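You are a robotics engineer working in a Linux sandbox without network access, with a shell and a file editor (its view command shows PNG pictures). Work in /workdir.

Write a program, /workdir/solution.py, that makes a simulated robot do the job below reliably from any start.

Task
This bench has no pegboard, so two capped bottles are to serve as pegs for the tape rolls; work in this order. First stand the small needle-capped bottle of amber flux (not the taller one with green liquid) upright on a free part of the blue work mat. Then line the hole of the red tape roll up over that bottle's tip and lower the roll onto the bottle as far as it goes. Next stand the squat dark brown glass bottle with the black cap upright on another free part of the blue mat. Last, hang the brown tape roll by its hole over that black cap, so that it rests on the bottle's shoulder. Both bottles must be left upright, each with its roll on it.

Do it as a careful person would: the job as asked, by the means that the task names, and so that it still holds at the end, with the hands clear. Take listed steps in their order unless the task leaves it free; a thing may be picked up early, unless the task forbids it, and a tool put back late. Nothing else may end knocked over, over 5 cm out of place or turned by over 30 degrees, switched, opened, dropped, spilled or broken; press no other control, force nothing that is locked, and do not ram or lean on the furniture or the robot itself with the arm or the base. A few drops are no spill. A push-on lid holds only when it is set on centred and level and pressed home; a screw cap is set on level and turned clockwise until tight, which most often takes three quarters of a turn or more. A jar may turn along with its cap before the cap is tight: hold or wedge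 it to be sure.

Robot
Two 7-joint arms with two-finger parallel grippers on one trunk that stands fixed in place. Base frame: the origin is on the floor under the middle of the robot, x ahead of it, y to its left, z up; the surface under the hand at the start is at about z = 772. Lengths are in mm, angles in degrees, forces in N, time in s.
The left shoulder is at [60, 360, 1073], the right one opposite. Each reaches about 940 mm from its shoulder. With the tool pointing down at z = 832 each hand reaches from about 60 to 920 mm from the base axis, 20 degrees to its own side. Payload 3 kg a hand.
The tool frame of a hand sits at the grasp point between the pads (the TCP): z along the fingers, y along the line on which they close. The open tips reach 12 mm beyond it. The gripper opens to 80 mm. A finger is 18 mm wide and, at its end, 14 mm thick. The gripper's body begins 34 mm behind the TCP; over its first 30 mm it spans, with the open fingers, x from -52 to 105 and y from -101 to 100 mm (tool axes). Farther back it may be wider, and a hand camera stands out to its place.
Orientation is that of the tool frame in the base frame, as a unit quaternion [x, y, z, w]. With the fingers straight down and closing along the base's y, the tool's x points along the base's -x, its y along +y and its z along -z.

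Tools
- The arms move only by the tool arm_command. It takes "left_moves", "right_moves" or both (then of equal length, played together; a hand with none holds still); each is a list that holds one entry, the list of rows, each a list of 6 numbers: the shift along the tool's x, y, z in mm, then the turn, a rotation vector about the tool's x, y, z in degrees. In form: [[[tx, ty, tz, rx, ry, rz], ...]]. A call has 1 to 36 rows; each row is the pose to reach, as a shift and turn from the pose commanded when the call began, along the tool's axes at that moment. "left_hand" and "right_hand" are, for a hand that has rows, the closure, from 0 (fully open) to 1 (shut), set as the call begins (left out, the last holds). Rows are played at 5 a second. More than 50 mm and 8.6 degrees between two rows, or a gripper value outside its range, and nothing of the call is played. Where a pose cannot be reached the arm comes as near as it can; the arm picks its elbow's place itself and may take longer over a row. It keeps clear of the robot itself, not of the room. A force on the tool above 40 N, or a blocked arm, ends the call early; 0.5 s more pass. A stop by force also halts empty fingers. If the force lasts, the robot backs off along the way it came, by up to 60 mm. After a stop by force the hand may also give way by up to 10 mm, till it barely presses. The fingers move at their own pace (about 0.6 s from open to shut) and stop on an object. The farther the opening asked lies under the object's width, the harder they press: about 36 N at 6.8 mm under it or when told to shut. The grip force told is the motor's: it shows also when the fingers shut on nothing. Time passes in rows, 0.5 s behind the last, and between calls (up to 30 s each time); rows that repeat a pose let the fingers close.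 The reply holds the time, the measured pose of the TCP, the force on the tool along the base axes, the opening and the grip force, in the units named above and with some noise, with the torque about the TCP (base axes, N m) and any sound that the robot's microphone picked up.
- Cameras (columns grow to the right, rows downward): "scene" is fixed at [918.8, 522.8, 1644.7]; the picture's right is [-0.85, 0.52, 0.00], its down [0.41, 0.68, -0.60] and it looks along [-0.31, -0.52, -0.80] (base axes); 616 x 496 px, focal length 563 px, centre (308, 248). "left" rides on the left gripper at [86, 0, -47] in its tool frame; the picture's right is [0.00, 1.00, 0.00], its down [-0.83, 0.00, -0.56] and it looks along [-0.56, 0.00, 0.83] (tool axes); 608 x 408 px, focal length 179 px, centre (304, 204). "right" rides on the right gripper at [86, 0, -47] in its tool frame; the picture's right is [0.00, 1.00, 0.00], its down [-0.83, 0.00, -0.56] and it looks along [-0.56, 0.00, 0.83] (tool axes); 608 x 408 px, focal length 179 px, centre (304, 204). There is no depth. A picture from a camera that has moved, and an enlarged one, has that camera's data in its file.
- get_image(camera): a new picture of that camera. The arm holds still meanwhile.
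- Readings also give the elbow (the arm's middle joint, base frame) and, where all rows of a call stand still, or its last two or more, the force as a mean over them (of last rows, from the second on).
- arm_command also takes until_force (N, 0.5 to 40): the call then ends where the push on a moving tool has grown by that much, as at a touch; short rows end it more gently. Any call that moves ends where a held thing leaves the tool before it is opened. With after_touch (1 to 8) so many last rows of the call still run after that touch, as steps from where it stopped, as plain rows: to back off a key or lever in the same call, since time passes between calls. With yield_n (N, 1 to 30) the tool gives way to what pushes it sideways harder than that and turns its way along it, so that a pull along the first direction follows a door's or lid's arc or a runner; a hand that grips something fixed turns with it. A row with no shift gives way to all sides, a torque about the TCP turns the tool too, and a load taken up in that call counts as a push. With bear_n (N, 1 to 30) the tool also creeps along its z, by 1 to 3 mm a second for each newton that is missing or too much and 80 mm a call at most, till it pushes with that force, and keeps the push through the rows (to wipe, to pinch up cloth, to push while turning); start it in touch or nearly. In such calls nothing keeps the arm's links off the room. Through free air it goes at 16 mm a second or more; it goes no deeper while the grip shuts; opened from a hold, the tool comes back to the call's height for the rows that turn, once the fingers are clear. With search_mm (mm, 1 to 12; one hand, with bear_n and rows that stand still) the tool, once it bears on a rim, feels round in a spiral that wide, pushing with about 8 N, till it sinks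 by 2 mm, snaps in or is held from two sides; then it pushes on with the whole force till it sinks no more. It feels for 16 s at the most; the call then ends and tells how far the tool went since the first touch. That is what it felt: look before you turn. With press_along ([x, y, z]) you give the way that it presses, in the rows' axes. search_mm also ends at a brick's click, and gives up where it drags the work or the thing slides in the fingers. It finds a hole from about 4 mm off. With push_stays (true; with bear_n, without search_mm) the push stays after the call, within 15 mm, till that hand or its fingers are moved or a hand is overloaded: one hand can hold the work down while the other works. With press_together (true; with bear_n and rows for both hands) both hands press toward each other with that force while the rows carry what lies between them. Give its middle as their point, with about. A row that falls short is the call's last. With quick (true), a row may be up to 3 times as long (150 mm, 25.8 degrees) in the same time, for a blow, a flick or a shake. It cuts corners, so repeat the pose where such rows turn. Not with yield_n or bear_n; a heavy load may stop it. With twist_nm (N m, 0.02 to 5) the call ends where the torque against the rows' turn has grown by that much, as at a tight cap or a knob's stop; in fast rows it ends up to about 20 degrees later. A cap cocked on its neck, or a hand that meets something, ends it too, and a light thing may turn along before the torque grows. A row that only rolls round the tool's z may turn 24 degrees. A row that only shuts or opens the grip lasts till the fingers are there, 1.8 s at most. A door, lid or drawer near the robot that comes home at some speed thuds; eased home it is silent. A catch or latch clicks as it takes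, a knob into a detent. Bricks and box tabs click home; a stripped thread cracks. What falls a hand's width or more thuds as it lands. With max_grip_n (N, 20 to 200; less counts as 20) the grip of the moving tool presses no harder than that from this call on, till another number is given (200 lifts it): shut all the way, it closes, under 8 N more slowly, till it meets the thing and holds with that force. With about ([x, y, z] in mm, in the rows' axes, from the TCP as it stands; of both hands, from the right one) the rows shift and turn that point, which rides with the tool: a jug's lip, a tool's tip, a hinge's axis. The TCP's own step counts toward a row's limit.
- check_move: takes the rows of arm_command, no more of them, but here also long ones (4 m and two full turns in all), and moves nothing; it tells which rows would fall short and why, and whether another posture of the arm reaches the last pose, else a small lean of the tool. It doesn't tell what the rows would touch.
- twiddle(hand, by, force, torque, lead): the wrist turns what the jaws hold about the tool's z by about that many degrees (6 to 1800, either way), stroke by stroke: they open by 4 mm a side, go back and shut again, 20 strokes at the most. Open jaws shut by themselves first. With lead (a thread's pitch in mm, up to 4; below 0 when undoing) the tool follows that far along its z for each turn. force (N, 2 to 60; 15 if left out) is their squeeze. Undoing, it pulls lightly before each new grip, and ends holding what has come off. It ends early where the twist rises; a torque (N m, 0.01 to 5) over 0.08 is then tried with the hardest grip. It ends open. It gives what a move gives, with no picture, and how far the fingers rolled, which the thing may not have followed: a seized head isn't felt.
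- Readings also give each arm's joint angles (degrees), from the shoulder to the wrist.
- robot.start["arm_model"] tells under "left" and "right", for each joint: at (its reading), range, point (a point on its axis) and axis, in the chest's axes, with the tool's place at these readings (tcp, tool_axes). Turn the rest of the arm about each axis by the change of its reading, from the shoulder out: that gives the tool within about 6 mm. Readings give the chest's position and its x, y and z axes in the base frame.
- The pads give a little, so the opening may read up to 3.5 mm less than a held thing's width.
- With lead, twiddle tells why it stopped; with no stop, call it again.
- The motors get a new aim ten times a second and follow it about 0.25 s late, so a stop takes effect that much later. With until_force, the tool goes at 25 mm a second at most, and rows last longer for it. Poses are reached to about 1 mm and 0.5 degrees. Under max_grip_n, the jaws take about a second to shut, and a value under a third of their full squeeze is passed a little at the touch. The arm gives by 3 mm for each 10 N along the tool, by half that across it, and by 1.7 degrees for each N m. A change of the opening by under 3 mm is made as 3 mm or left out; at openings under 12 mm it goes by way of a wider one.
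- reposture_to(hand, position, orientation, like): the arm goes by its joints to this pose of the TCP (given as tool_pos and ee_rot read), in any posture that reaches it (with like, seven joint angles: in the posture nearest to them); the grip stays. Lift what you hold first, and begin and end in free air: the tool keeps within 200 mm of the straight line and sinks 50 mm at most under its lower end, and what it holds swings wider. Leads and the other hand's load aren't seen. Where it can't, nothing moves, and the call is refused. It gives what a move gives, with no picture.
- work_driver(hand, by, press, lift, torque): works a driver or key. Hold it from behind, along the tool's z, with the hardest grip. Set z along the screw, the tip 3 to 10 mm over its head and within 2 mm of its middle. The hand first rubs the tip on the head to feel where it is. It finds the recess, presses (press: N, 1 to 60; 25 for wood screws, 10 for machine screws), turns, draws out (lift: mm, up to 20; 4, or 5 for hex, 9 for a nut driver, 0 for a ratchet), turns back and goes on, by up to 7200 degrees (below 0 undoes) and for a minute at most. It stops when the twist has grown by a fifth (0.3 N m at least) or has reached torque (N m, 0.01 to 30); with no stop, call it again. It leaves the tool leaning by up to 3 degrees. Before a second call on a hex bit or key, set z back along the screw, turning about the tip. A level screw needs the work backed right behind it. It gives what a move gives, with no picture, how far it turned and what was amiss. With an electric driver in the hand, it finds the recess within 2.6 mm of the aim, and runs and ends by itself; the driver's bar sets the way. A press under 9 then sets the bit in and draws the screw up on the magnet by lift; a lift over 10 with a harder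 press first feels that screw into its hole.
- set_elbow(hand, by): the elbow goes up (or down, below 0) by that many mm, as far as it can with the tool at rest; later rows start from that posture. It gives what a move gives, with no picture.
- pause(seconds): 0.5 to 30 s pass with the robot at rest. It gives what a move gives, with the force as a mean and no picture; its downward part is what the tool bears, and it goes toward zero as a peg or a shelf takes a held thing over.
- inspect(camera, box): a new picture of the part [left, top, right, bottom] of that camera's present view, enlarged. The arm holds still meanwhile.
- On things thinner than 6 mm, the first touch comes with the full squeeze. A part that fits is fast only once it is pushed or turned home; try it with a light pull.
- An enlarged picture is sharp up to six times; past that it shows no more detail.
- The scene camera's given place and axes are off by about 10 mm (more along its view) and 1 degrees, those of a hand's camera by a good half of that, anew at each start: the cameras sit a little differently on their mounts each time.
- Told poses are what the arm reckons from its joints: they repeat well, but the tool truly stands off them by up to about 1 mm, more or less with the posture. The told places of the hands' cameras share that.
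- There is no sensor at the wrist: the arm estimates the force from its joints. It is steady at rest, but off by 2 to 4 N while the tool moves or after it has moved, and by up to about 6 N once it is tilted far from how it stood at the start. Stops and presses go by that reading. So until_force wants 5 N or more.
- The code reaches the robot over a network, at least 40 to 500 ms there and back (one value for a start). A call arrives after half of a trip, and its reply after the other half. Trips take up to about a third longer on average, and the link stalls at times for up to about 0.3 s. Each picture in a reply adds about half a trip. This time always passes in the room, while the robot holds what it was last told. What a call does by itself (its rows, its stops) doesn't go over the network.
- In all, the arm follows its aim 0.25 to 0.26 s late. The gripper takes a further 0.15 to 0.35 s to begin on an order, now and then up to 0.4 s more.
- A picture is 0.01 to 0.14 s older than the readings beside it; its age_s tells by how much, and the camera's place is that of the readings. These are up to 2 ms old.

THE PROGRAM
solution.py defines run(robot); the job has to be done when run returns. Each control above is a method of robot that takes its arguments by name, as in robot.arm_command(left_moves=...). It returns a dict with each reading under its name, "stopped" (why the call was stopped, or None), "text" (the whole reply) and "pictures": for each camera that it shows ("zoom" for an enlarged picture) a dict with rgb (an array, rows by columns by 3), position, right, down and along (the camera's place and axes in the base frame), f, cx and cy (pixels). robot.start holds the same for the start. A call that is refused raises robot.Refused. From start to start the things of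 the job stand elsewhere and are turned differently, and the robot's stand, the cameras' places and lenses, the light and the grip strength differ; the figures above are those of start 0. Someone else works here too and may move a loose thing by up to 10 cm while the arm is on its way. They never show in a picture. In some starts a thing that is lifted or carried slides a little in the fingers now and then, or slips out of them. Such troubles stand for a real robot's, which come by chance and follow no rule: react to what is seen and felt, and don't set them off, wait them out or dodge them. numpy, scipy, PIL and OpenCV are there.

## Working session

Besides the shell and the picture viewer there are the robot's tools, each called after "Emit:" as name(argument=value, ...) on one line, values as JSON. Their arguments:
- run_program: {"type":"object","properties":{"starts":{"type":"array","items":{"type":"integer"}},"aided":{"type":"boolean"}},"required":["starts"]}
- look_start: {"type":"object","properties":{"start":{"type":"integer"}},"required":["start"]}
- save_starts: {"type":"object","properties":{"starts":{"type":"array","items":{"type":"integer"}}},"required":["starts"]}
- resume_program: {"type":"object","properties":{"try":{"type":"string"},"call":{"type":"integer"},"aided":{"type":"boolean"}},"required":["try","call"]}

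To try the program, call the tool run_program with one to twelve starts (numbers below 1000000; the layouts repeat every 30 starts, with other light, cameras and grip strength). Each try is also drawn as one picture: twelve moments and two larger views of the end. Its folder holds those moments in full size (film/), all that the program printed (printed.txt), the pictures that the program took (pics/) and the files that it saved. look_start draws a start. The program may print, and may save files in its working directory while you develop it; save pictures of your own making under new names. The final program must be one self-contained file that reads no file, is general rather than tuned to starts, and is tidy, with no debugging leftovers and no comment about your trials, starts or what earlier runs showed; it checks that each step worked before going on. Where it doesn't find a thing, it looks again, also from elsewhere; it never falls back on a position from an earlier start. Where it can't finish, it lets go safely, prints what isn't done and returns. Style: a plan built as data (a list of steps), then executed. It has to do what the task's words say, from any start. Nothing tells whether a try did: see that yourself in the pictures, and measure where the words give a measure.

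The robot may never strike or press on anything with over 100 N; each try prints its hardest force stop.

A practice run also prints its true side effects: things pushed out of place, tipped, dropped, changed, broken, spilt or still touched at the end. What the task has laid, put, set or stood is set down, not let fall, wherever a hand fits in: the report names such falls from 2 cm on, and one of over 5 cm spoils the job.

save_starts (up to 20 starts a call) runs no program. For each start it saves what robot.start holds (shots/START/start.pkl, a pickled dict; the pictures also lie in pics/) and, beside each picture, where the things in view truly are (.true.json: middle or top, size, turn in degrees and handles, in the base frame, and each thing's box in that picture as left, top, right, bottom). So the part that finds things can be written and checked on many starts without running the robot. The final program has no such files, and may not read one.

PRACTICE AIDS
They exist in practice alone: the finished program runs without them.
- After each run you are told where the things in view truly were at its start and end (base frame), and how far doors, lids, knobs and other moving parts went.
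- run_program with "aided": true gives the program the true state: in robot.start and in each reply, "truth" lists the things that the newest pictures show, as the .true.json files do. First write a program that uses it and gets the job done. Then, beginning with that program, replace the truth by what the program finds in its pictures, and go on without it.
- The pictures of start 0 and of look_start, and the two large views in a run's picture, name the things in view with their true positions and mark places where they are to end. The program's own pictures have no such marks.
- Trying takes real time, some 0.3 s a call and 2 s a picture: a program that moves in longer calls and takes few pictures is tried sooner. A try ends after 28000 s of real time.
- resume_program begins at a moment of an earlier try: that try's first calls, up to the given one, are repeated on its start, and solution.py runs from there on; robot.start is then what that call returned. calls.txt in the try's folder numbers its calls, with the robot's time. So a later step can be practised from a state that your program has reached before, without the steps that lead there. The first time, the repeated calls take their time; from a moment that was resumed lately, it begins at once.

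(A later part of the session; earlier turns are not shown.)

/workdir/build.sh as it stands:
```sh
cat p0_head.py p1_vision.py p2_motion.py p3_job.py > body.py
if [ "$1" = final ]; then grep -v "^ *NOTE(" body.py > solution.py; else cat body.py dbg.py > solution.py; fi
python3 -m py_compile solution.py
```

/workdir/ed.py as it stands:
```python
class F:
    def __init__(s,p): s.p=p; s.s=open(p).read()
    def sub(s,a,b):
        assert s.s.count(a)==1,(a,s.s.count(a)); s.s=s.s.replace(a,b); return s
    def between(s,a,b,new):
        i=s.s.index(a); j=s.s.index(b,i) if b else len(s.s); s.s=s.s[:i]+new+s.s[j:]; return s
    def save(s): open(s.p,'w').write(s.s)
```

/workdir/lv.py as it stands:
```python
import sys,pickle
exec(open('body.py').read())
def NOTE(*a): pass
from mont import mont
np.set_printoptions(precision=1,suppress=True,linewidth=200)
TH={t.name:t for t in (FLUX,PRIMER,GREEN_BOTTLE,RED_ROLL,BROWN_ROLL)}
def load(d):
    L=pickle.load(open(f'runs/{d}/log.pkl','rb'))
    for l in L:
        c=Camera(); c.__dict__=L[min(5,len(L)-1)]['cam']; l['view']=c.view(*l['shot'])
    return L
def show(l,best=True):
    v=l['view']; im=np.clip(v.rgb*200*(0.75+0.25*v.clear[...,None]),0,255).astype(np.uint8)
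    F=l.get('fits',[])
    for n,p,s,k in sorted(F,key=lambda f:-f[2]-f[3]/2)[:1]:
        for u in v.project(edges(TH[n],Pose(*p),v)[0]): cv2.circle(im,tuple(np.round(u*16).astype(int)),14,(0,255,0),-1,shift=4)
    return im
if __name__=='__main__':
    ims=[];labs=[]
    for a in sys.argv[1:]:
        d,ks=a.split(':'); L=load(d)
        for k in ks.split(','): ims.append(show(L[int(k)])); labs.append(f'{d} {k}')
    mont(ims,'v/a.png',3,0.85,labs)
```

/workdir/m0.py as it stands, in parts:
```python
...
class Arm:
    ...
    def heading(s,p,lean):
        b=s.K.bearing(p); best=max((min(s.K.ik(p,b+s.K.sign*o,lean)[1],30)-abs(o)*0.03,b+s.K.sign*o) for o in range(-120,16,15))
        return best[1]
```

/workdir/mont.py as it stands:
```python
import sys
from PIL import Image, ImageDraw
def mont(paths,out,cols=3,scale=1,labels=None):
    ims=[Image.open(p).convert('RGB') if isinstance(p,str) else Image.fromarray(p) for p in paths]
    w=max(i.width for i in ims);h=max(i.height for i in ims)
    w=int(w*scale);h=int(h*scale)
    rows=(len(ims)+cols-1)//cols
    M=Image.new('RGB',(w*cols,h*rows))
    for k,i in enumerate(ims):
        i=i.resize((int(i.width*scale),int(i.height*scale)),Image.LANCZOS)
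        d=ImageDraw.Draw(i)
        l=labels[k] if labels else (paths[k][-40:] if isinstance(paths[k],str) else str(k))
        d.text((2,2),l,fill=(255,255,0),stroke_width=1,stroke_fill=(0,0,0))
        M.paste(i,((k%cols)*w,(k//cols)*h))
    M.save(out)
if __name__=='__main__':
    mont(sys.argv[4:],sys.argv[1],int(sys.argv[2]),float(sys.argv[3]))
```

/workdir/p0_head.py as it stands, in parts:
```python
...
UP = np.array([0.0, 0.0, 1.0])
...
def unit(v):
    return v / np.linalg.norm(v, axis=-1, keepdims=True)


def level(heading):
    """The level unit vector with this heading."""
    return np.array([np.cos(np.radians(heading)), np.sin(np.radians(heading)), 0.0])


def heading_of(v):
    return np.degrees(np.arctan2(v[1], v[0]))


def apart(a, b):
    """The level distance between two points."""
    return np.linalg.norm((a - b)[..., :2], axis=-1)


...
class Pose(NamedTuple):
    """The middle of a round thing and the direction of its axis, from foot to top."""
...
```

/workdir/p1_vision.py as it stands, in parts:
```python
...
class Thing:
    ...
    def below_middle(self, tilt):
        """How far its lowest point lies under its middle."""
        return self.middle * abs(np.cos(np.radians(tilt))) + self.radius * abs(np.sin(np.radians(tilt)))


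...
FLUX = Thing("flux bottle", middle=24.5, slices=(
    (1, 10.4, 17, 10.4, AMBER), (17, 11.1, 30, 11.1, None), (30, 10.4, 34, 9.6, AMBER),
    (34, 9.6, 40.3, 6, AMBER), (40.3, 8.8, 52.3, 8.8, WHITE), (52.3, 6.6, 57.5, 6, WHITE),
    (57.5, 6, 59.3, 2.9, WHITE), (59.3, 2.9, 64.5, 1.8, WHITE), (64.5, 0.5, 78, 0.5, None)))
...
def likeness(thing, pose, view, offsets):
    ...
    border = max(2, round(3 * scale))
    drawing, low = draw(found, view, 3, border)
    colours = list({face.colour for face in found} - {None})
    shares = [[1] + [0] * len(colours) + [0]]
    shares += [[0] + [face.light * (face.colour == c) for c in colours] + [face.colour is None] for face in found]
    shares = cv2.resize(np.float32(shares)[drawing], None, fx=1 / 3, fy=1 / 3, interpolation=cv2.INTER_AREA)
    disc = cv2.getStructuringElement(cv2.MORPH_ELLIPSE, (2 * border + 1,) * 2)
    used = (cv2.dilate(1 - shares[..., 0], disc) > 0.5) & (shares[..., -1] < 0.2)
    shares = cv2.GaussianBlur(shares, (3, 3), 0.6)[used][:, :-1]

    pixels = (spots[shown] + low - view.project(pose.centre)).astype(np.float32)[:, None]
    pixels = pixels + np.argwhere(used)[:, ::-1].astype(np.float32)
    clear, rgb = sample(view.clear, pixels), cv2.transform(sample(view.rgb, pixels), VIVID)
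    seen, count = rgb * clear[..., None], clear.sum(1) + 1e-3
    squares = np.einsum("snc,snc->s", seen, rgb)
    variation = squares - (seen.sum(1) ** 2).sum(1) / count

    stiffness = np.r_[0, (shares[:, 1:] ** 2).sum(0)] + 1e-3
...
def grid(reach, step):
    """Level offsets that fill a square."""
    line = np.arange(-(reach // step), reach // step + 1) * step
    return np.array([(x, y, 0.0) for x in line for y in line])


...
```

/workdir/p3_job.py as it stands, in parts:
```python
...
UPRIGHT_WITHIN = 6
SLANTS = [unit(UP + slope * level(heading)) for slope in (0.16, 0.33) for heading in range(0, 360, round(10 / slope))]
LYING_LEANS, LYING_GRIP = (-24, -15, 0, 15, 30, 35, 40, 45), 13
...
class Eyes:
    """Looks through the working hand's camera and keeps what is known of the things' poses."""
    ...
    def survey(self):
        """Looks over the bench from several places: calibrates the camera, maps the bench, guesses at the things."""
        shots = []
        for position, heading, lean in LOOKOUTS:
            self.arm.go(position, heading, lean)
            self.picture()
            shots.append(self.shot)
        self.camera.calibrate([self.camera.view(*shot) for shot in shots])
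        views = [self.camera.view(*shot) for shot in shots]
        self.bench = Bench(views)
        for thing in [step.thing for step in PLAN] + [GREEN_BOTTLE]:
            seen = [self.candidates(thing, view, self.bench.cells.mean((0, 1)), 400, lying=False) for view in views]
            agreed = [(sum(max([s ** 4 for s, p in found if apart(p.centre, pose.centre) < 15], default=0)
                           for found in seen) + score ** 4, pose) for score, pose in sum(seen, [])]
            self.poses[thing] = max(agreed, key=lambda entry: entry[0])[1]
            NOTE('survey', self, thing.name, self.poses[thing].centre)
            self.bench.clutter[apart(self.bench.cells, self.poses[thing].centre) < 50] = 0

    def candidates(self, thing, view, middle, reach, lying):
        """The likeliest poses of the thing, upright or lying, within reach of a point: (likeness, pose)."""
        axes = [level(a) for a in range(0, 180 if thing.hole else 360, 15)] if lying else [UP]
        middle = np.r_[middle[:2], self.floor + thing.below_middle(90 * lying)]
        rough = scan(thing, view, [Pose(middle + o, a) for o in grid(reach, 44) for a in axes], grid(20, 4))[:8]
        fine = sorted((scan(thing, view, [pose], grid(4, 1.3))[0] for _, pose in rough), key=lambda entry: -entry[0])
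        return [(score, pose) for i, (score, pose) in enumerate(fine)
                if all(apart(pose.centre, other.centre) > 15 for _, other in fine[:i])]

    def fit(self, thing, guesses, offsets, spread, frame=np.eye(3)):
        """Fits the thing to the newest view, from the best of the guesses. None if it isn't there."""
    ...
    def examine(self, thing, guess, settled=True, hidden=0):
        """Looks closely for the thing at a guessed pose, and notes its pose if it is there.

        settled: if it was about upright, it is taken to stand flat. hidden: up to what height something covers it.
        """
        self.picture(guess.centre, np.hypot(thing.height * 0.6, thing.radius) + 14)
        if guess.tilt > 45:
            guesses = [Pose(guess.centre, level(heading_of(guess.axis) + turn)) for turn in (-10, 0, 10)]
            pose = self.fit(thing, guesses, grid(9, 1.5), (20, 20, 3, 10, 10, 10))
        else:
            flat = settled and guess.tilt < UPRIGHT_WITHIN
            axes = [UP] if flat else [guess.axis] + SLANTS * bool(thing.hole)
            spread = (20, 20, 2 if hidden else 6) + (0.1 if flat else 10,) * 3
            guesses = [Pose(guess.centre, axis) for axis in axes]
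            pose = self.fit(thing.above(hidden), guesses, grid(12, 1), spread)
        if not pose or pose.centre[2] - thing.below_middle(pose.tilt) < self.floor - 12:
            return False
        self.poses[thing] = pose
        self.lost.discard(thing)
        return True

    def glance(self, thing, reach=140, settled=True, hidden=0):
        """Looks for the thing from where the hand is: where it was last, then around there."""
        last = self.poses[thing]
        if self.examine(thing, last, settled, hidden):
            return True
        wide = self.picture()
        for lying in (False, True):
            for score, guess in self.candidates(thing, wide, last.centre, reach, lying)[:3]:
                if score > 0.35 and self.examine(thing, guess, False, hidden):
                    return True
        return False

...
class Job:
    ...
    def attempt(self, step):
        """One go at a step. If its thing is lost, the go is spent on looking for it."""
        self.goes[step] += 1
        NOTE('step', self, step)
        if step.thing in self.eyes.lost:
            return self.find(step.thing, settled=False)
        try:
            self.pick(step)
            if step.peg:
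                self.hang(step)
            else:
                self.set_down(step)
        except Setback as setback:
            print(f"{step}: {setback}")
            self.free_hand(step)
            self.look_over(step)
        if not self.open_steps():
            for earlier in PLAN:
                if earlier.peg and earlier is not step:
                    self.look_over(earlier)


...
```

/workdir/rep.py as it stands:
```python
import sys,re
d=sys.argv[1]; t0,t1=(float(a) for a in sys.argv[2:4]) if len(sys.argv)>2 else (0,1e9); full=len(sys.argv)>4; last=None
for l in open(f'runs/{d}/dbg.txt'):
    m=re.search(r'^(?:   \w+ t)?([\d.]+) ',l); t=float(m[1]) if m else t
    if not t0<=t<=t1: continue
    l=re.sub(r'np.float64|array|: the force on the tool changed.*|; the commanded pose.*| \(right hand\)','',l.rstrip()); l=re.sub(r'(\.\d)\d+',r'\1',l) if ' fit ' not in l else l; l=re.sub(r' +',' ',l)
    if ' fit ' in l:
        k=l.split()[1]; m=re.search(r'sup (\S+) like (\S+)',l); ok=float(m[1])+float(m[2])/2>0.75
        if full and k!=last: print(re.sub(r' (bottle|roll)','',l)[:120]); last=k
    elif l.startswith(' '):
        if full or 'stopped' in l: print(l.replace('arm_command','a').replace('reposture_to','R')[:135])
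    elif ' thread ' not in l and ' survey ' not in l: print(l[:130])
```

Emit:
run_program(starts=[34,35,37,38], aided=true)

```text
start 34: the program ran to its end; ended at 349 s after 179 calls; force stops 0; side effects: none; picture: runs/028_start34/film.png
truly, at the start (base frame, mm): flux bottle middle [882.0, -40.0, 786.0], turned -115.0 degrees; silicone work mat middle [700.0, 150.0, 763.0], turned -90.0 degrees; double sided tape roll middle [411.0, 201.0, 769.0], turned 132.0 degrees; primer bottle middle [410.0, -150.0, 775.0], turned -90.0 degrees; heat tape roll middle [446.0, 47.0, 772.0], turned 17.0 degrees; scroll wheel middle [679.0, -226.0, 800.0], turned to 0.0 degrees (shut 0.0, open 360.0); left mouse button middle [682.0, -239.0, 797.0], slid to -0.0 (shut 0.0, open 1.0); computer mouse middle [655.0, -227.0, 792.0], turned 4.0 degrees; right mouse button middle [680.0, -213.0, 797.0], slid to -0.0 (shut 0.0, open 1.0); mouse pad middle [748.0, -254.0, 774.0], turned -89.0 degrees; hot air hose middle [653.0, 409.0, 787.0]; bottle cap middle [410.0, -150.0, 790.0], turned -90.0 degrees; phone back cover middle [803.0, -227.0, 781.0], turned -94.0 degrees; glue remover middle [754.0, -124.0, 788.0], turned 9.0 degrees; iron cord middle [821.0, -397.0, 785.0]; magnet pin middle [722.0, 147.0, 776.0], turned -86.0 degrees
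truly, at the end (base frame, mm): flux bottle middle [637.0, 214.0, 787.0], turned -146.0 degrees; silicone work mat middle [700.0, 150.0, 763.0], turned -90.0 degrees; double sided tape roll middle [635.0, 215.0, 772.0], turned 125.0 degrees; primer bottle middle [636.0, 88.0, 778.0], turned -41.0 degrees; heat tape roll middle [636.0, 88.0, 795.0], turned 35.0 degrees; bottle cap middle [636.0, 88.0, 793.0], turned -41.0 degrees; needle cap middle [634.0, 212.0, 814.0], turned -146.0 degrees; opening card middle [680.0, 16.0, 764.0], turned -20.0 degrees; tweezer leg middle [713.0, 74.0, 767.0], turned to -0.0 degrees (shut 0.0, open 5.0); tweezers middle [709.0, 67.0, 767.0], turned -159.0 degrees; magnet pin middle [722.0, 147.0, 776.0], turned -86.0 degrees; magnet pin middle [759.0, 121.0, 776.0], turned -86.0 degrees; phone mainboard middle [761.0, 148.0, 776.0], turned -86.0 degrees; magnet pin middle [761.0, 175.0, 776.0], turned -86.0 degrees; magnet pin middle [788.0, 123.0, 776.0], turned -86.0 degrees; wiping tissue middle [788.0, 43.0, 775.0], its own corners [[762.0, 86.0, 776.0], [748.0, 22.0, 772.0], [810.0, -3.0, 772.0], [832.0, 62.0, 769.0]], 86% lying open
truly, parts that move: scroll wheel turns from 0 (shut) to 360 (open) degrees: 0 at the start, 0 to 0 on the way, 0 at the end; left mouse button slides from 0 (shut) to 1 (open) mm: -0 at the start, -0 to -0 on the way, -0 at the end; right mouse button slides from 0 (shut) to 1 (open) mm: -0 at the start, -0 to -0 on the way, -0 at the end; tweezer leg turns from 0 (shut) to 5 (open) degrees: -0 at the start, -0 to -0 on the way, -0 at the end; remover rod turns from 0 (shut) to 360 (open) degrees: 0 at the start, 0 to 0 on the way, 0 at the end; pgdn key slides from 0 (shut) to 2 (open) mm: -0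 at the start, -0 to -0 on the way, -0 at the end; pgup key slides from 0 (shut) to 2 (open) mm: -0 at the start, -0 to -0 on the way, -0 at the end; right key slides from 0 (shut) to 2 (open) mm: -0 at the start, -0 to -0 on the way, -0 at the end
stand the flux bottle on the mat: stopped in row 4 (right hand): the held thing left the tool; the commanded pose is now the measured one
stand the flux bottle on the mat: stopped: TEST DROP, the held thing left the tool
(0, 0) 33, (10, 0) 34, (-10, 0) 34, (5, 0) 33, (-5, 0) 34, (15, 0) 34, (-12, 0.5) 34, (-2, 0.5) 34, (8, 0.5) 34, (13, -0.4) 30, (3, -0.4) 28, (-7, -0.4) 28, 233 down [ 1.8  1.5 27.7]
hang the brown roll on the brown bottle: stopped in row 5 (right hand): the held thing left the tool; the commanded pose is now the measured one
338 down [0.2 0.4 1.7]
pics 51 real 909 [('flux bo', [637.0, 214.0, 787.0], 0), ('red rol', [635.0, 215.0, 772.0], 0), ('brown b', [636.0, 88.0, 778.0], 0), ('brown r', [636.0, 88.0, 795.0], 1)]

start 35: the program ran to its end; ended at 1302 s after 463 calls; force stops 0; side effects: flux bottle tipped; picture: runs/028_start35/film.png
truly, at the start (base frame, mm): flux bottle middle [882.0, -40.0, 786.0], turned -115.0 degrees; silicone work mat middle [700.0, 150.0, 763.0], turned -90.0 degrees; double sided tape roll middle [427.0, 202.0, 769.0], turned 80.0 degrees; primer bottle middle [410.0, -150.0, 775.0], turned -90.0 degrees; heat tape roll middle [376.0, 2.0, 772.0], turned 80.0 degrees; left mouse button middle [682.0, -239.0, 797.0], slid to -0.0 (shut 0.0, open 1.0); right mouse button middle [680.0, -213.0, 797.0], slid to -0.0 (shut 0.0, open 1.0); computer mouse middle [655.0, -227.0, 792.0], turned 4.0 degrees; mouse pad middle [748.0, -254.0, 774.0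], turned -89.0 degrees; magnet pin middle [722.0, 147.0, 776.0], turned -86.0 degrees; glue remover middle [754.0, -124.0, 788.0], turned 9.0 degrees; phone back cover middle [803.0, -227.0, 781.0], turned -94.0 degrees; bottle cap middle [410.0, -150.0, 790.0], turned -90.0 degrees; magnet pin middle [761.0, 175.0, 776.0], turned -86.0 degrees; tweezer leg middle [713.0, 74.0, 767.0], turned to -0.0 degrees (shut 0.0, open 5.0); tweezers middle [709.0, 67.0, 767.0], turned -159.0 degrees
truly, at the end (base frame, mm): flux bottle middle [856.0, -31.0, 785.0], turned -129.0 degrees; silicone work mat middle [700.0, 150.0, 763.0], turned -90.0 degrees; double sided tape roll middle [427.0, 202.0, 769.0], turned 80.0 degrees; primer bottle middle [410.0, -150.0, 775.0], turned -90.0 degrees; heat tape roll middle [376.0, 2.0, 772.0], turned 80.0 degrees; bottle cap middle [410.0, -150.0, 790.0], turned -90.0 degrees; opening card middle [680.0, 16.0, 764.0], turned -20.0 degrees; tweezer leg middle [713.0, 74.0, 767.0], turned to -0.0 degrees (shut 0.0, open 5.0); tweezers middle [709.0, 67.0, 767.0], turned -159.0 degrees; magnet pin middle [722.0, 147.0, 776.0], turned -86.0 degrees; magnet pin middle [759.0, 121.0, 776.0], turned -86.0 degrees; toothbrush middle [746.0, -41.0, 772.0], turned -4.0 degrees; phone mainboard middle [761.0, 148.0, 776.0], turned -86.0 degrees; magnet pin middle [761.0, 175.0, 776.0], turned -86.0 degrees; precision screwdriver middle [740.0, -59.0, 772.0], turned -4.0 degrees; magnet pin middle [788.0, 123.0, 776.0], turned -86.0 degrees
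truly, parts that move: left mouse button slides from 0 (shut) to 1 (open) mm: -0 at the start, -0 to -0 on the way, -0 at the end; right mouse button slides from 0 (shut) to 1 (open) mm: -0 at the start, -0 to -0 on the way, -0 at the end; tweezer leg turns from 0 (shut) to 5 (open) degrees: -0 at the start, -0 to -0 on the way, -0 at the end; remover rod turns from 0 (shut) to 360 (open) degrees: 0 at the start, 0 to 0 on the way, 0 at the end; pgdn key slides from 0 (shut) to 2 (open) mm: -0 at the start, -0 to -0 on the way, -0 at the end; pgup key slides from 0 (shut) to 2 (open) mm: -0 at the start, -0 to -0 on the way, -0 at the end; right key slides from 0 (shut) to 2 (open) mm: -0 at the start, -0 to -0 on the way, -0 at the end; rshift key slides from 0 (shut) to 2 (open) mm: -0 at the start, -0 to -0 on the way, -0 at the end
stand the flux bottle on the mat: stopped: TEST DROP, the held thing left the tool
stand the flux bottle on the mat: the flux bottle is nowhere to be seen
stand the flux bottle on the mat: the flux bottle is nowhere to be seen
stand the flux bottle on the mat: the flux bottle is nowhere to be seen
stand the flux bottle on the mat: the flux bottle is nowhere to be seen
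stand the flux bottle on the mat: the flux bottle is nowhere to be seen
stand the flux bottle on the mat: the flux bottle is nowhere to be seen
stand the flux bottle on the mat: the flux bottle is nowhere to be seen
not done: stand the flux bottle on the mat
not done: hang the red roll on the flux bottle
not done: stand the brown bottle on the mat
not done: hang the brown roll on the brown bottle
pics 397 real 2773 [('flux bo', [856.0, -31.0, 785.0], 48), ('red rol', [427.0, 202.0, 769.0], 0), ('brown b', [410.0, -150.0, 775.0], 0), ('brown r', [376.0, 2.0, 772.0], 0)]

start 37: the program ran to its end; ended at 107 s after 41 calls; force stops 0; side effects: flux bottle tipped; picture: runs/028_start37/film.png
truly, at the start (base frame, mm): flux bottle middle [882.0, -40.0, 786.0], turned -115.0 degrees; silicone work mat middle [700.0, 150.0, 763.0], turned -90.0 degrees; double sided tape roll middle [500.0, 34.0, 769.0], turned 91.0 degrees; primer bottle middle [410.0, -150.0, 775.0], turned -90.0 degrees; heat tape roll middle [341.0, 10.0, 772.0], turned -100.0 degrees; left mouse button middle [682.0, -239.0, 797.0], slid to -0.0 (shut 0.0, open 1.0); computer mouse middle [655.0, -227.0, 792.0], turned 4.0 degrees; right mouse button middle [680.0, -213.0, 797.0], slid to -0.0 (shut 0.0, open 1.0); mouse pad middle [748.0, -254.0, 774.0], turned -89.0 degrees; bottle cap middle [410.0, -150.0, 790.0], turned -90.0 degrees; phone back cover middle [803.0, -227.0, 781.0], turned -94.0 degrees; glue remover middle [754.0, -124.0, 788.0], turned 9.0 degrees; iron cord middle [821.0, -397.0, 785.0]; solder mask syringe middle [860.0, -318.0, 784.0], turned 28.0 degrees; bottle cap middle [912.0, -387.0, 832.0], turned -130.0 degrees; precision screwdriver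 middle [740.0, -59.0, 772.0], turned -4.0 degrees
truly, at the end (base frame, mm): flux bottle middle [651.0, 124.0, 773.0], turned -74.0 degrees; silicone work mat middle [700.0, 150.0, 763.0], turned -90.0 degrees; double sided tape roll middle [500.0, 34.0, 769.0], turned 91.0 degrees; primer bottle middle [410.0, -150.0, 775.0], turned -90.0 degrees; heat tape roll middle [341.0, 10.0, 772.0], turned -100.0 degrees; needle cap middle [626.0, 114.0, 776.0], turned -74.0 degrees; magnet pin middle [722.0, 147.0, 776.0], turned -86.0 degrees; tweezer leg middle [713.0, 74.0, 767.0], turned to -0.0 degrees (shut 0.0, open 5.0); tweezers middle [709.0, 67.0, 767.0], turned -159.0 degrees; opening card middle [680.0, 16.0, 764.0], turned -20.0 degrees; magnet pin middle [759.0, 121.0, 776.0], turned -86.0 degrees; phone mainboard middle [761.0, 148.0, 776.0], turned -86.0 degrees; magnet pin middle [761.0, 175.0, 776.0], turned -86.0 degrees; magnet pin middle [788.0, 123.0, 776.0], turned -86.0 degrees; board holder plate middle [787.0, 143.0, 769.0], turned -105.0 degrees; wiping tissue middle [788.0, 43.0, 775.0], its own corners [[762.0, 86.0, 776.0], [748.0, 22.0, 772.0], [810.0, -3.0, 772.0], [832.0, 62.0, 769.0]], 86% lying open
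truly, parts that move: left mouse button slides from 0 (shut) to 1 (open) mm: -0 at the start, -0 to -0 on the way, -0 at the end; right mouse button slides from 0 (shut) to 1 (open) mm: -0 at the start, -0 to -0 on the way, -0 at the end; tweezer leg turns from 0 (shut) to 5 (open) degrees: -0 at the start, -0 to -0 on the way, -0 at the end; remover rod turns from 0 (shut) to 360 (open) degrees: 0 at the start, 0 to 0 on the way, 0 at the end; pgdn key slides from 0 (shut) to 2 (open) mm: -0 at the start, -0 to -0 on the way, -0 at the end; pgup key slides from 0 (shut) to 2 (open) mm: -0 at the start, -0 to -0 on the way, -0 at the end; right key slides from 0 (shut) to 2 (open) mm: -0 at the start, -0 to -0 on the way, -0 at the end; rshift key slides from 0 (shut) to 2 (open) mm: -0 at the start, -0 to -0 on the way, -0 at the end
stand the flux bottle on the mat: stopped: TEST DROP, the held thing left the tool
stand the flux bottle on the mat: stopped in row 4 (right hand): the held thing left the tool; the commanded pose is now the measured one
 a in axes], grid(20, 4))[:8]
            ~~~~^^^^^^^^^^^^^^^^^^^^^^^^^^^^^^^^^^^^^^^^^^^^^^^^^^^^^^^^^^^^^^^^^^^^^^^^^^^^^^^^^^^^^^^^
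  File "solution.py", line 289, in scan
    scores = [likeness(thing, guess, view, offsets) for guess in guesses]
              ~~~~~~~~^^^^^^^^^^^^^^^^^^^^^^^^^^^^^
  File "solution.py", line 269, in likeness
    clear, rgb = sample(view.clear, pixels), cv2.transform(sample(view.rgb, pixels), VIVID)
                 ~~~~~~^^^^^^^^^^^^^^^^^^^^
  File "solution.py", line 132, in sample
    return cv2.remap(image, flat, None, cv2.INTER_LINEAR).reshape(pixels.shape[:-1] + image.shape[2:])
           ~~~~~~~~~^^^^^^^^^^^^^^^^^^^^^^^^^^^^^^^^^^^^^
cv2.error: OpenCV(4.12.0) /io/opencv/modules/imgproc/src/imgwarp.cpp:1713: error: (-215:Assertion failed) dst.cols < SHRT_MAX && dst.rows < SHRT_MAX && src.cols < SHRT_MAX && src.rows < SHRT_MAX in function 'remap'


pics 16 real 368 [('flux bo', [651.0, 124.0, 773.0], 91), ('red rol', [500.0, 34.0, 769.0], 0), ('brown b', [410.0, -150.0, 775.0], 0), ('brown r', [341.0, 10.0, 772.0], 0)]

start 38: the program ran to its end; ended at 255 s after 136 calls; force stops 0; side effects: none; picture: runs/028_start38/film.png
truly, at the start (base frame, mm): flux bottle middle [882.0, 10.0, 786.0], turned -115.0 degrees; silicone work mat middle [700.0, 200.0, 763.0], turned -90.0 degrees; double sided tape roll middle [346.0, 121.0, 769.0], turned -89.0 degrees; primer bottle middle [410.0, -100.0, 775.0], turned -90.0 degrees; heat tape roll middle [432.0, 71.0, 772.0], turned 136.0 degrees; left mouse button middle [682.0, -189.0, 797.0], slid to -0.0 (shut 0.0, open 1.0); right mouse button middle [680.0, -163.0, 797.0], slid to -0.0 (shut 0.0, open 1.0); computer mouse middle [655.0, -177.0, 792.0], turned 4.0 degrees; mouse pad middle [748.0, -204.0, 774.0], turned -89.0 degrees; glue remover middle [754.0, -74.0, 788.0],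 turned 9.0 degrees; phone back cover middle [803.0, -177.0, 781.0], turned -94.0 degrees; solder mask syringe middle [860.0, -268.0, 784.0], turned 28.0 degrees; iron cord middle [821.0, -347.0, 785.0]; precision screwdriver middle [740.0, -9.0, 772.0], turned -4.0 degrees; remover rod middle [842.0, -60.0, 789.0], turned to 0.0 degrees (shut 0.0, open 360.0); glue tube middle [854.0, -105.0, 785.0], turned 164.0 degrees
truly, at the end (base frame, mm): flux bottle middle [623.0, 259.0, 787.0], turned -145.0 degrees; silicone work mat middle [700.0, 200.0, 763.0], turned -90.0 degrees; double sided tape roll middle [622.0, 258.0, 772.0], turned -55.0 degrees; primer bottle middle [625.0, 135.0, 778.0], turned -55.0 degrees; heat tape roll middle [624.0, 136.0, 794.0], turned 143.0 degrees; bottle cap middle [625.0, 135.0, 793.0], turned -55.0 degrees; needle cap middle [621.0, 257.0, 814.0], turned -145.0 degrees; opening card middle [680.0, 66.0, 764.0], turned -20.0 degrees; tweezer leg middle [713.0, 124.0, 767.0], turned to -0.0 degrees (shut 0.0, open 5.0); tweezers middle [709.0, 117.0, 767.0], turned -159.0 degrees; magnet pin middle [722.0, 197.0, 776.0], turned -86.0 degrees; magnet pin middle [759.0, 171.0, 776.0], turned -86.0 degrees; phone mainboard middle [761.0, 198.0, 776.0], turned -86.0 degrees; magnet pin middle [761.0, 225.0, 776.0], turned -86.0 degrees; magnet pin middle [788.0, 173.0, 776.0], turned -86.0 degrees; toothbrush middle [746.0, 9.0, 772.0], turned -4.0 degrees
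truly, parts that move: left mouse button slides from 0 (shut) to 1 (open) mm: -0 at the start, -0 to -0 on the way, -0 at the end; right mouse button slides from 0 (shut) to 1 (open) mm: -0 at the start, -0 to -0 on the way, -0 at the end; remover rod turns from 0 (shut) to 360 (open) degrees: 0 at the start, 0 to 0 on the way, 0 at the end; tweezer leg turns from 0 (shut) to 5 (open) degrees: -0 at the start, -0 to -0 on the way, -0 at the end; scroll wheel turns from 0 (shut) to 360 (open) degrees: 0 at the start, 0 to 0 on the way, 0 at the end; pgdn key slides from 0 (shut) to 2 (open) mm: -0 at the start, -0 to -0 on the way, -0 at the end; pgup key slides from 0 (shut) to 2 (open) mm: -0 at the start, -0 to -0 on the way, -0 at the end; right key slides from 0 (shut) to 2 (open) mm: -0 at the start, -0 to -0 on the way, -0 at the end
stand the flux bottle on the mat: stopped: TEST DROP, the held thing left the tool
(0, 0) 35, (10, 0) 33, (-10, 0) 33, (5, 0) 34, (-5, 0) 33, (15, 0) 9, 175 down [ 0.3 -0.3  2.4]
246 down [-0.6 -0.2  1.2]
pics 40 real 730 [('flux bo', [623.0, 259.0, 787.0], 0), ('red rol', [622.0, 258.0, 772.0], 0), ('brown b', [625.0, 135.0, 778.0], 0), ('brown r', [624.0, 136.0, 794.0], 4)]
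```

```bash
cd /workdir; python3 rep.py 028_start34 60 112 f | grep -v "^ a.*gap 4[12]" | cut -c1-135 | head -22; echo; python3 rep.py 028_start37 88 110 f | cut -c1-135 | tail -9; python3 lv.py 028_start35:8,9 028_start34:8
```

```text
 a t63.1 [879.4, -40.7, 812.1] gap 16.9 F [-0.3, 0.8, 0.9] q [ 14 74 10 51 -60 17 -121]
63 [7] h6 l45 carry [640. 212. 765.] 3.8 0 [593.2 212.3 842.2 -0.4 44.9]
 a t66.4 [878.6, -40.4, 871.4] gap 9.7 F [-0.1, 2.0, -1.3] q [ 13 66 12 58 -59 18 -122] stopped in row 4: the held thing left the tool
 a t68.6 [878.8, -40.5, 871.3] gap 0.0 F [0.0, 2.2, -1.1] q [ 13 66 12 58 -59 18 -122]
73 [8] h6 l45 fit flux [877.2 -41.3 785.1] tilt 1.7 sup 0.83 like 0.83 err [-0.8 -0.3 -1.9] ttilt 1
73 [8] h6 l45 step stand the flux bottle on the mat
73 [8] h6 l45 grasp 91.8 (([875. , -41.5, 811.6]), (6.2), (43.2))
 R t75.9 [752.6, -54.8, 943.1] gap 41.0 F [0.2, 1.1, -0.1] q [ 20 35 0 99 -68 10 -102]
76 [9] h6 l43 fit flux [877.5 -41.4 788.1] tilt 0.1 sup 0.67 like 0.79 err [-0.5 -0.4 1.1] ttilt 1
78 [10] h6 l43 fit flux [877.9 -40.9 784.4] tilt 0.0 sup 0.79 like 0.84 err [-0.1 0.1 -2.6] ttilt 1
82 [11] h6 l43 fit flux [876.8 -40.7 783.2] tilt 0.1 sup 0.69 like 0.69 err [-1.2 0.3 -3.8] ttilt 1
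 a t86.5 [875.5, -41.6, 811.4] gap 16.9 F [-1.2, 0.6, 3.7] q [ 15 73 9 53 -56 17 -124]
86 [11] h6 l43 carry [640. 212. 765.] 2.5 0 [593.8 212.3 841.8 -0.4 43.3]
 a t89.5 [875.4, -42.0, 869.7] gap 16.9 F [1.2, 0.6, -0.6] q [ 13 65 11 60 -55 19 -126]
 a t95.4 [874.9, -41.5, 870.3] gap 0.0 F [0.8, 0.3, -0.6] q [ 13 65 11 60 -55 19 -126] stopped: TEST DROP, the held thing left the tool
 a t97.7 [874.9, -41.5, 870.3] gap 0.0 F [0.7, 0.2, -0.5] q [ 13 65 11 60 -55 19 -126]
102 [12] h7 l43 fit flux [873. -43.1 785.9] tilt 3.0 sup 0.82 like 0.75 err [-1. -1.1 -1.1] ttilt 2
102 [12] h7 l43 step stand the flux bottle on the mat
102 [12] h7 l43 grasp 72.4 (([871.2, -42. , 812.4]), (-8.7), (42.6))
 R t104.8 [750.5, -23.3, 945.2] gap 41.0 F [0.8, 1.0, -0.9] q [ 26 36 2 94 -63 27 -92]
105 [13] h-9 l43 fit flux [874.5 -42.3 786.3] tilt 0.1 sup 0.59 like 0.82 err [ 0.5 -0.3 -0.7] ttilt 2
107 [14] h-9 l43 fit flux [874.3 -42.2 784.5] tilt 0.0 sup 0.81 like 0.81 err [ 0.3 -0.2 -2.5] ttilt 2

89 [13] h-163 l-24 fit flux [647.3 134.6 772.8] tilt 91.3 sup 0.78 like 0.58 err [ 0.3 0.6 -0.2] ttilt 91
 a t93.2 [629.1, 118.6, 778.0] gap 41.6 F [1.9, 1.6, 1.8] q [ 42 52 -3 92 -28 16 49]
 a t96.6 [629.0, 118.6, 778.0] gap 17.4 F [1.4, 1.4, 1.5] q [ 42 52 -3 92 -28 16 49]
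97 [13] h-163 l-24 carry [640. 212. 765.] 21.4 0 [589.3 212.4 836.4 -0.4 67.3]
 a t99.9 [628.8, 118.6, 824.7] gap 9.1 F [0.6, 0.8, -0.9] q [ 41 46 -2 95 -27 19 47] stopped in row 4: the held thing left the tool
 a t101.9 [628.9, 118.4, 824.8] gap 0.0 F [1.2, 1.0, 0.1] q [ 41 46 -2 95 -27 18 47]
 a t104.2 [628.9, 118.4, 824.9] gap 41.1 F [1.3, 1.0, 0.0] q [ 41 46 -2 95 -27 18 47]
 a t106.2 [601.1, 110.4, 888.4] gap 41.1 F [1.7, -1.0, -1.1] q [ 42 35 -1 104 -27 21 47]
106 [14] h-163 l-24 fit flux [657.4 126.3 786.3] tilt 2.5 sup 0.26 like 0.01 err [ 6.4 2.3 13.3] ttilt 91
```

View /workdir/v/a.png

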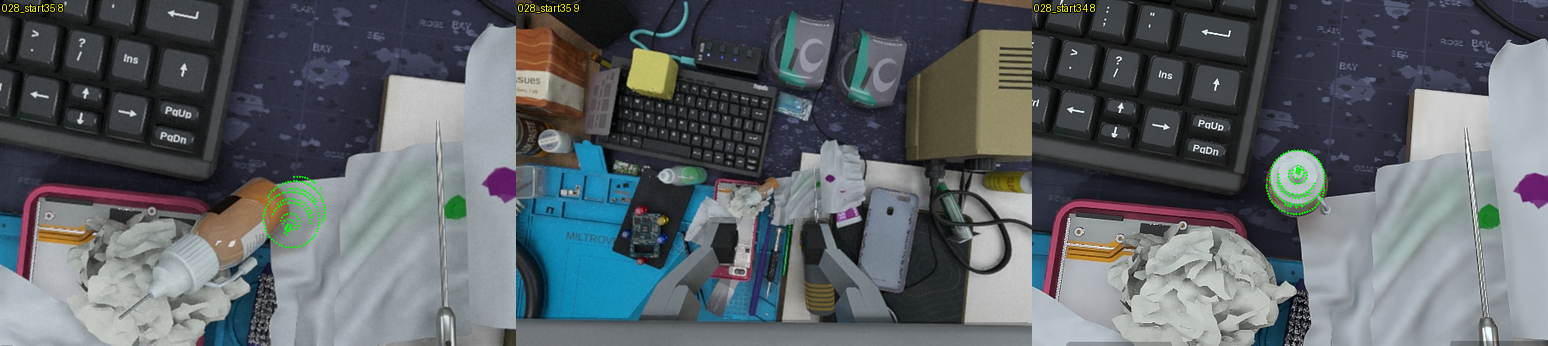

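```bash
cd /workdir && python3 - <<'E'
from ed import F
f=F('p1_vision.py')
f.sub('''    shares = cv2.GaussianBlur(shares, (3, 3), 0.6)[used][:, :-1]
''','''    used &= np.cumsum(used).reshape(used.shape) % (1 + used.sum() // 6000) == 0
    if used.sum() < 20:
        return score
    shares = cv2.GaussianBlur(shares, (3, 3), 0.6)[used][:, :-1]
''')
f.save()
F('p0_head.py').sub('''def heading_of(v):''','''def slanted(tilt, heading):
    """The unit vector that is tilted from the vertical toward this heading."""
    return np.cos(np.radians(tilt)) * UP + np.sin(np.radians(tilt)) * level(heading)


def heading_of(v):''').save()
f=F('p3_job.py')
f.sub("SLANTS = [unit(UP + slope * level(heading)) for slope in (0.16, 0.33) for heading in range(0, 360, round(10 / slope))]",
      "SLANTS = [slanted(tilt, heading) for tilt in (9, 18) for heading in range(0, 360, 540 // tilt)]")
f.sub("400, lying=False)","400, tilt=0)")
f.between('''    def candidates(''','''        rough = scan''','''    def candidates(self, thing, view, middle, reach, tilt):
        """The likeliest poses of the thing at this tilt within reach of a point: (likeness, pose)."""
        axes = [slanted(tilt, heading) for heading in range(0, 360, 15 if tilt else 360)]
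        middle = np.r_[middle[:2], self.floor + thing.below_middle(tilt)]
''')
f.between('''        if guess.tilt > 45:
            guesses =''','''        else:
            flat =''','''        if guess.tilt > 25:
            guesses = [Pose(guess.centre, slanted(guess.tilt + more, heading_of(guess.axis) + turn))
                       for turn in (-10, 0, 10) for more in (-12, 0, 12)]
            pose = self.fit(thing, guesses, grid(9, 1.5), (20, 20, 3, 10, 10, 10))
''')
f.sub('''        for lying in (False, True):
            for score, guess in self.candidates(thing, wide, last.centre, reach, lying)[:3]:
''','''        for tilt in (0, 90, 50):
            for score, guess in self.candidates(thing, wide, last.centre, reach if tilt != 50 else 90, tilt)[:3]:
''')
f.sub('''        """Looks for the thing from where the hand is: where it was last, then around there."""''',
'''        """Looks for the thing from where the hand is: where it was last, then upright, lying or leaning nearby."""''')
f.sub('''        if step.thing in self.eyes.lost:
            return''','''        if step.thing in self.eyes.lost:
            self.goes[step] += 1
            return''')
f.sub("If its thing is lost, the go is spent on looking for it.","If its thing is lost, two goes are spent on looking for it.")
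f.save()
E
sh build.sh; cat > tv14.py <<'E'
from lv import *
import time
class A: pass
for d,k,kz,th,last in (('028_start35',9,8,FLUX,(873,-52,789)),('028_start37',15,14,FLUX,(657,126,786))):
    L=load(d); T=L[k]['truth'][th.name]; e=Eyes(None,A()); print(d,T['centre'],T['tilt'])
    for tilt in (0,90,50):
        t=time.time(); C=e.candidates(th,L[k]['view'],np.array(last,float),140 if tilt!=50 else 90,tilt)[:3]
        print(' ',tilt,f'{time.time()-t:.1f}s',[(round(s,2),p.centre.round().tolist(),round(heading_of(p.axis))) for s,p in C])
        for s,p in C:
            if apart(p.centre,np.array(T['centre']))<15:
                e.view=L[kz]['view']; e.picture=lambda *a:None; import builtins
                globals()['NOTE']=None
                ok=e.examine(th,p,False); print('    examine',ok,ok and (e.poses[th].centre,round(e.poses[th].tilt)))
L=load('028_start35'); n=0
for k,l in enumerate(L[:70]):
    if k>9 and l['view'].focal<200:
        T=l['truth']['flux bottle']; C=Eyes(None,A()).candidates(FLUX,l['view'],np.array([873,-52,789.]),90,50)[:3]
        print(k,[(round(s,2),round(apart(p.centre,np.array(T['centre'])))) for s,p in C])
E
python3 tv14.py
```

```text
028_start35 [856.0, -31.0, 785.0] 48
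  0 0.2s [(np.float64(0.43), [786.0, -183.0, 790.0], 0), (np.float64(0.42), [849.0, -23.0, 790.0], 0), (np.float64(0.42), [906.0, -87.0, 790.0], 0)]
    examine False False
  90 5.4s [(np.float64(0.43), [858.0, -35.0, 776.0], 135), (np.float64(0.35), [904.0, -67.0, 776.0], -90), (np.float64(0.35), [936.0, -104.0, 776.0], 165)]
    examine True (array([856.3, -32.1, 780.6]), 52)
  50 2.9s [(np.float64(0.52), [857.0, -32.0, 789.0], 135), (np.float64(0.41), [904.0, -72.0, 789.0], -90), (np.float64(0.39), [925.0, -89.0, 789.0], 180)]
    examine True (array([856.8, -31.8, 788.4]), 45)
028_start37 [651.0, 124.0, 773.0] 91
  0 0.5s [(np.float64(0.17), [740.0, -27.0, 790.0], 0), (np.float64(0.12), [725.0, -30.0, 790.0], 0), (np.float64(0.12), [530.0, 190.0, 790.0], 0)]
  90 11.7s [(np.float64(0.55), [646.0, 123.0, 776.0], -165), (np.float64(0.35), [528.0, 249.0, 776.0], 15), (np.float64(0.35), [528.0, 158.0, 776.0], 0)]
    examine True (array([650.4, 124.6, 773.3]), 91)
  50 5.6s [(np.float64(0.39), [644.0, 123.0, 789.0], -165), (np.float64(0.26), [714.0, 30.0, 789.0], 0), (np.float64(0.23), [696.0, 167.0, 789.0], -150)]
    examine False False
16 [(np.float64(0.52), 0), (np.float64(0.46), 72), (np.float64(0.44), 69)]
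23 [(np.float64(0.55), 1), (np.float64(0.44), 17), (np.float64(0.42), 32)]
30 [(np.float64(0.48), 1), (np.float64(0.47), 17), (np.float64(0.43), 68)]
38 [(np.float64(0.56), 15), (np.float64(0.53), 71)]
46 [(np.float64(0.5), 65), (np.float64(0.48), 4), (np.float64(0.42), 99)]
54 [(np.float64(0.22), 94), (np.float64(0.21), 89), (np.float64(0.17), 100)]
60 [(np.float64(0.38), 53), (np.float64(0.32), 79), (np.float64(0.31), 34)]
68 [(np.float64(0.36), 53), (np.float64(0.34), 79), (np.float64(0.29), 37)]
```

```bash
cd /workdir && ls && cat build.sh && cat drops.json && wc -l p0_head.py p1_vision.py p2_motion.py p3_job.py dbg.py
```

```text
__pycache__
body.py
build.sh
cal.py
cand.pkl
dbg.py
drops.json
e1.py
e2.py
e3.py
e4.py
e5.py
e6.py
ed.py
kin.py
kin0.py
lv.py
m0.py
mont.py
p0_head.py
p1_vision.py
p2_motion.py
p2_v3.py
p2_v4.py
p3_job.py
p3_old.py
p3_v3.py
p3_v4.py
pics
rep.py
runs
shots
solution.py
st.py
st2.py
start0
t1.py
t2.py
t3.py
t4.py
tab.py
tb.py
tv.py
tv1.py
tv10.py
tv11.py
tv12.py
tv13.py
tv14.py
tv2.py
tv3.py
tv4.py
tv5.py
tv6.py
tv7.py
tv8.py
tv9.py
v
x1.py
x2.py
x3.py
x4.py
x5.py
xlib.py
xr.py
cat p0_head.py p1_vision.py p2_motion.py p3_job.py > body.py
if [ "$1" = final ]; then grep -v "^ *NOTE(" body.py > solution.py; else cat body.py dbg.py > solution.py; fi
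python3 -m py_compile solution.py
{"34":[["flux bottle",0,0]],"35":[["flux bottle",0,-10]],"37":[["flux bottle",0.65,0]],"38":[["flux bottle",0,0]]}
   56 p0_head.py
  387 p1_vision.py
  147 p2_motion.py
  599 p3_job.py
   54 dbg.py
 1243 total
```

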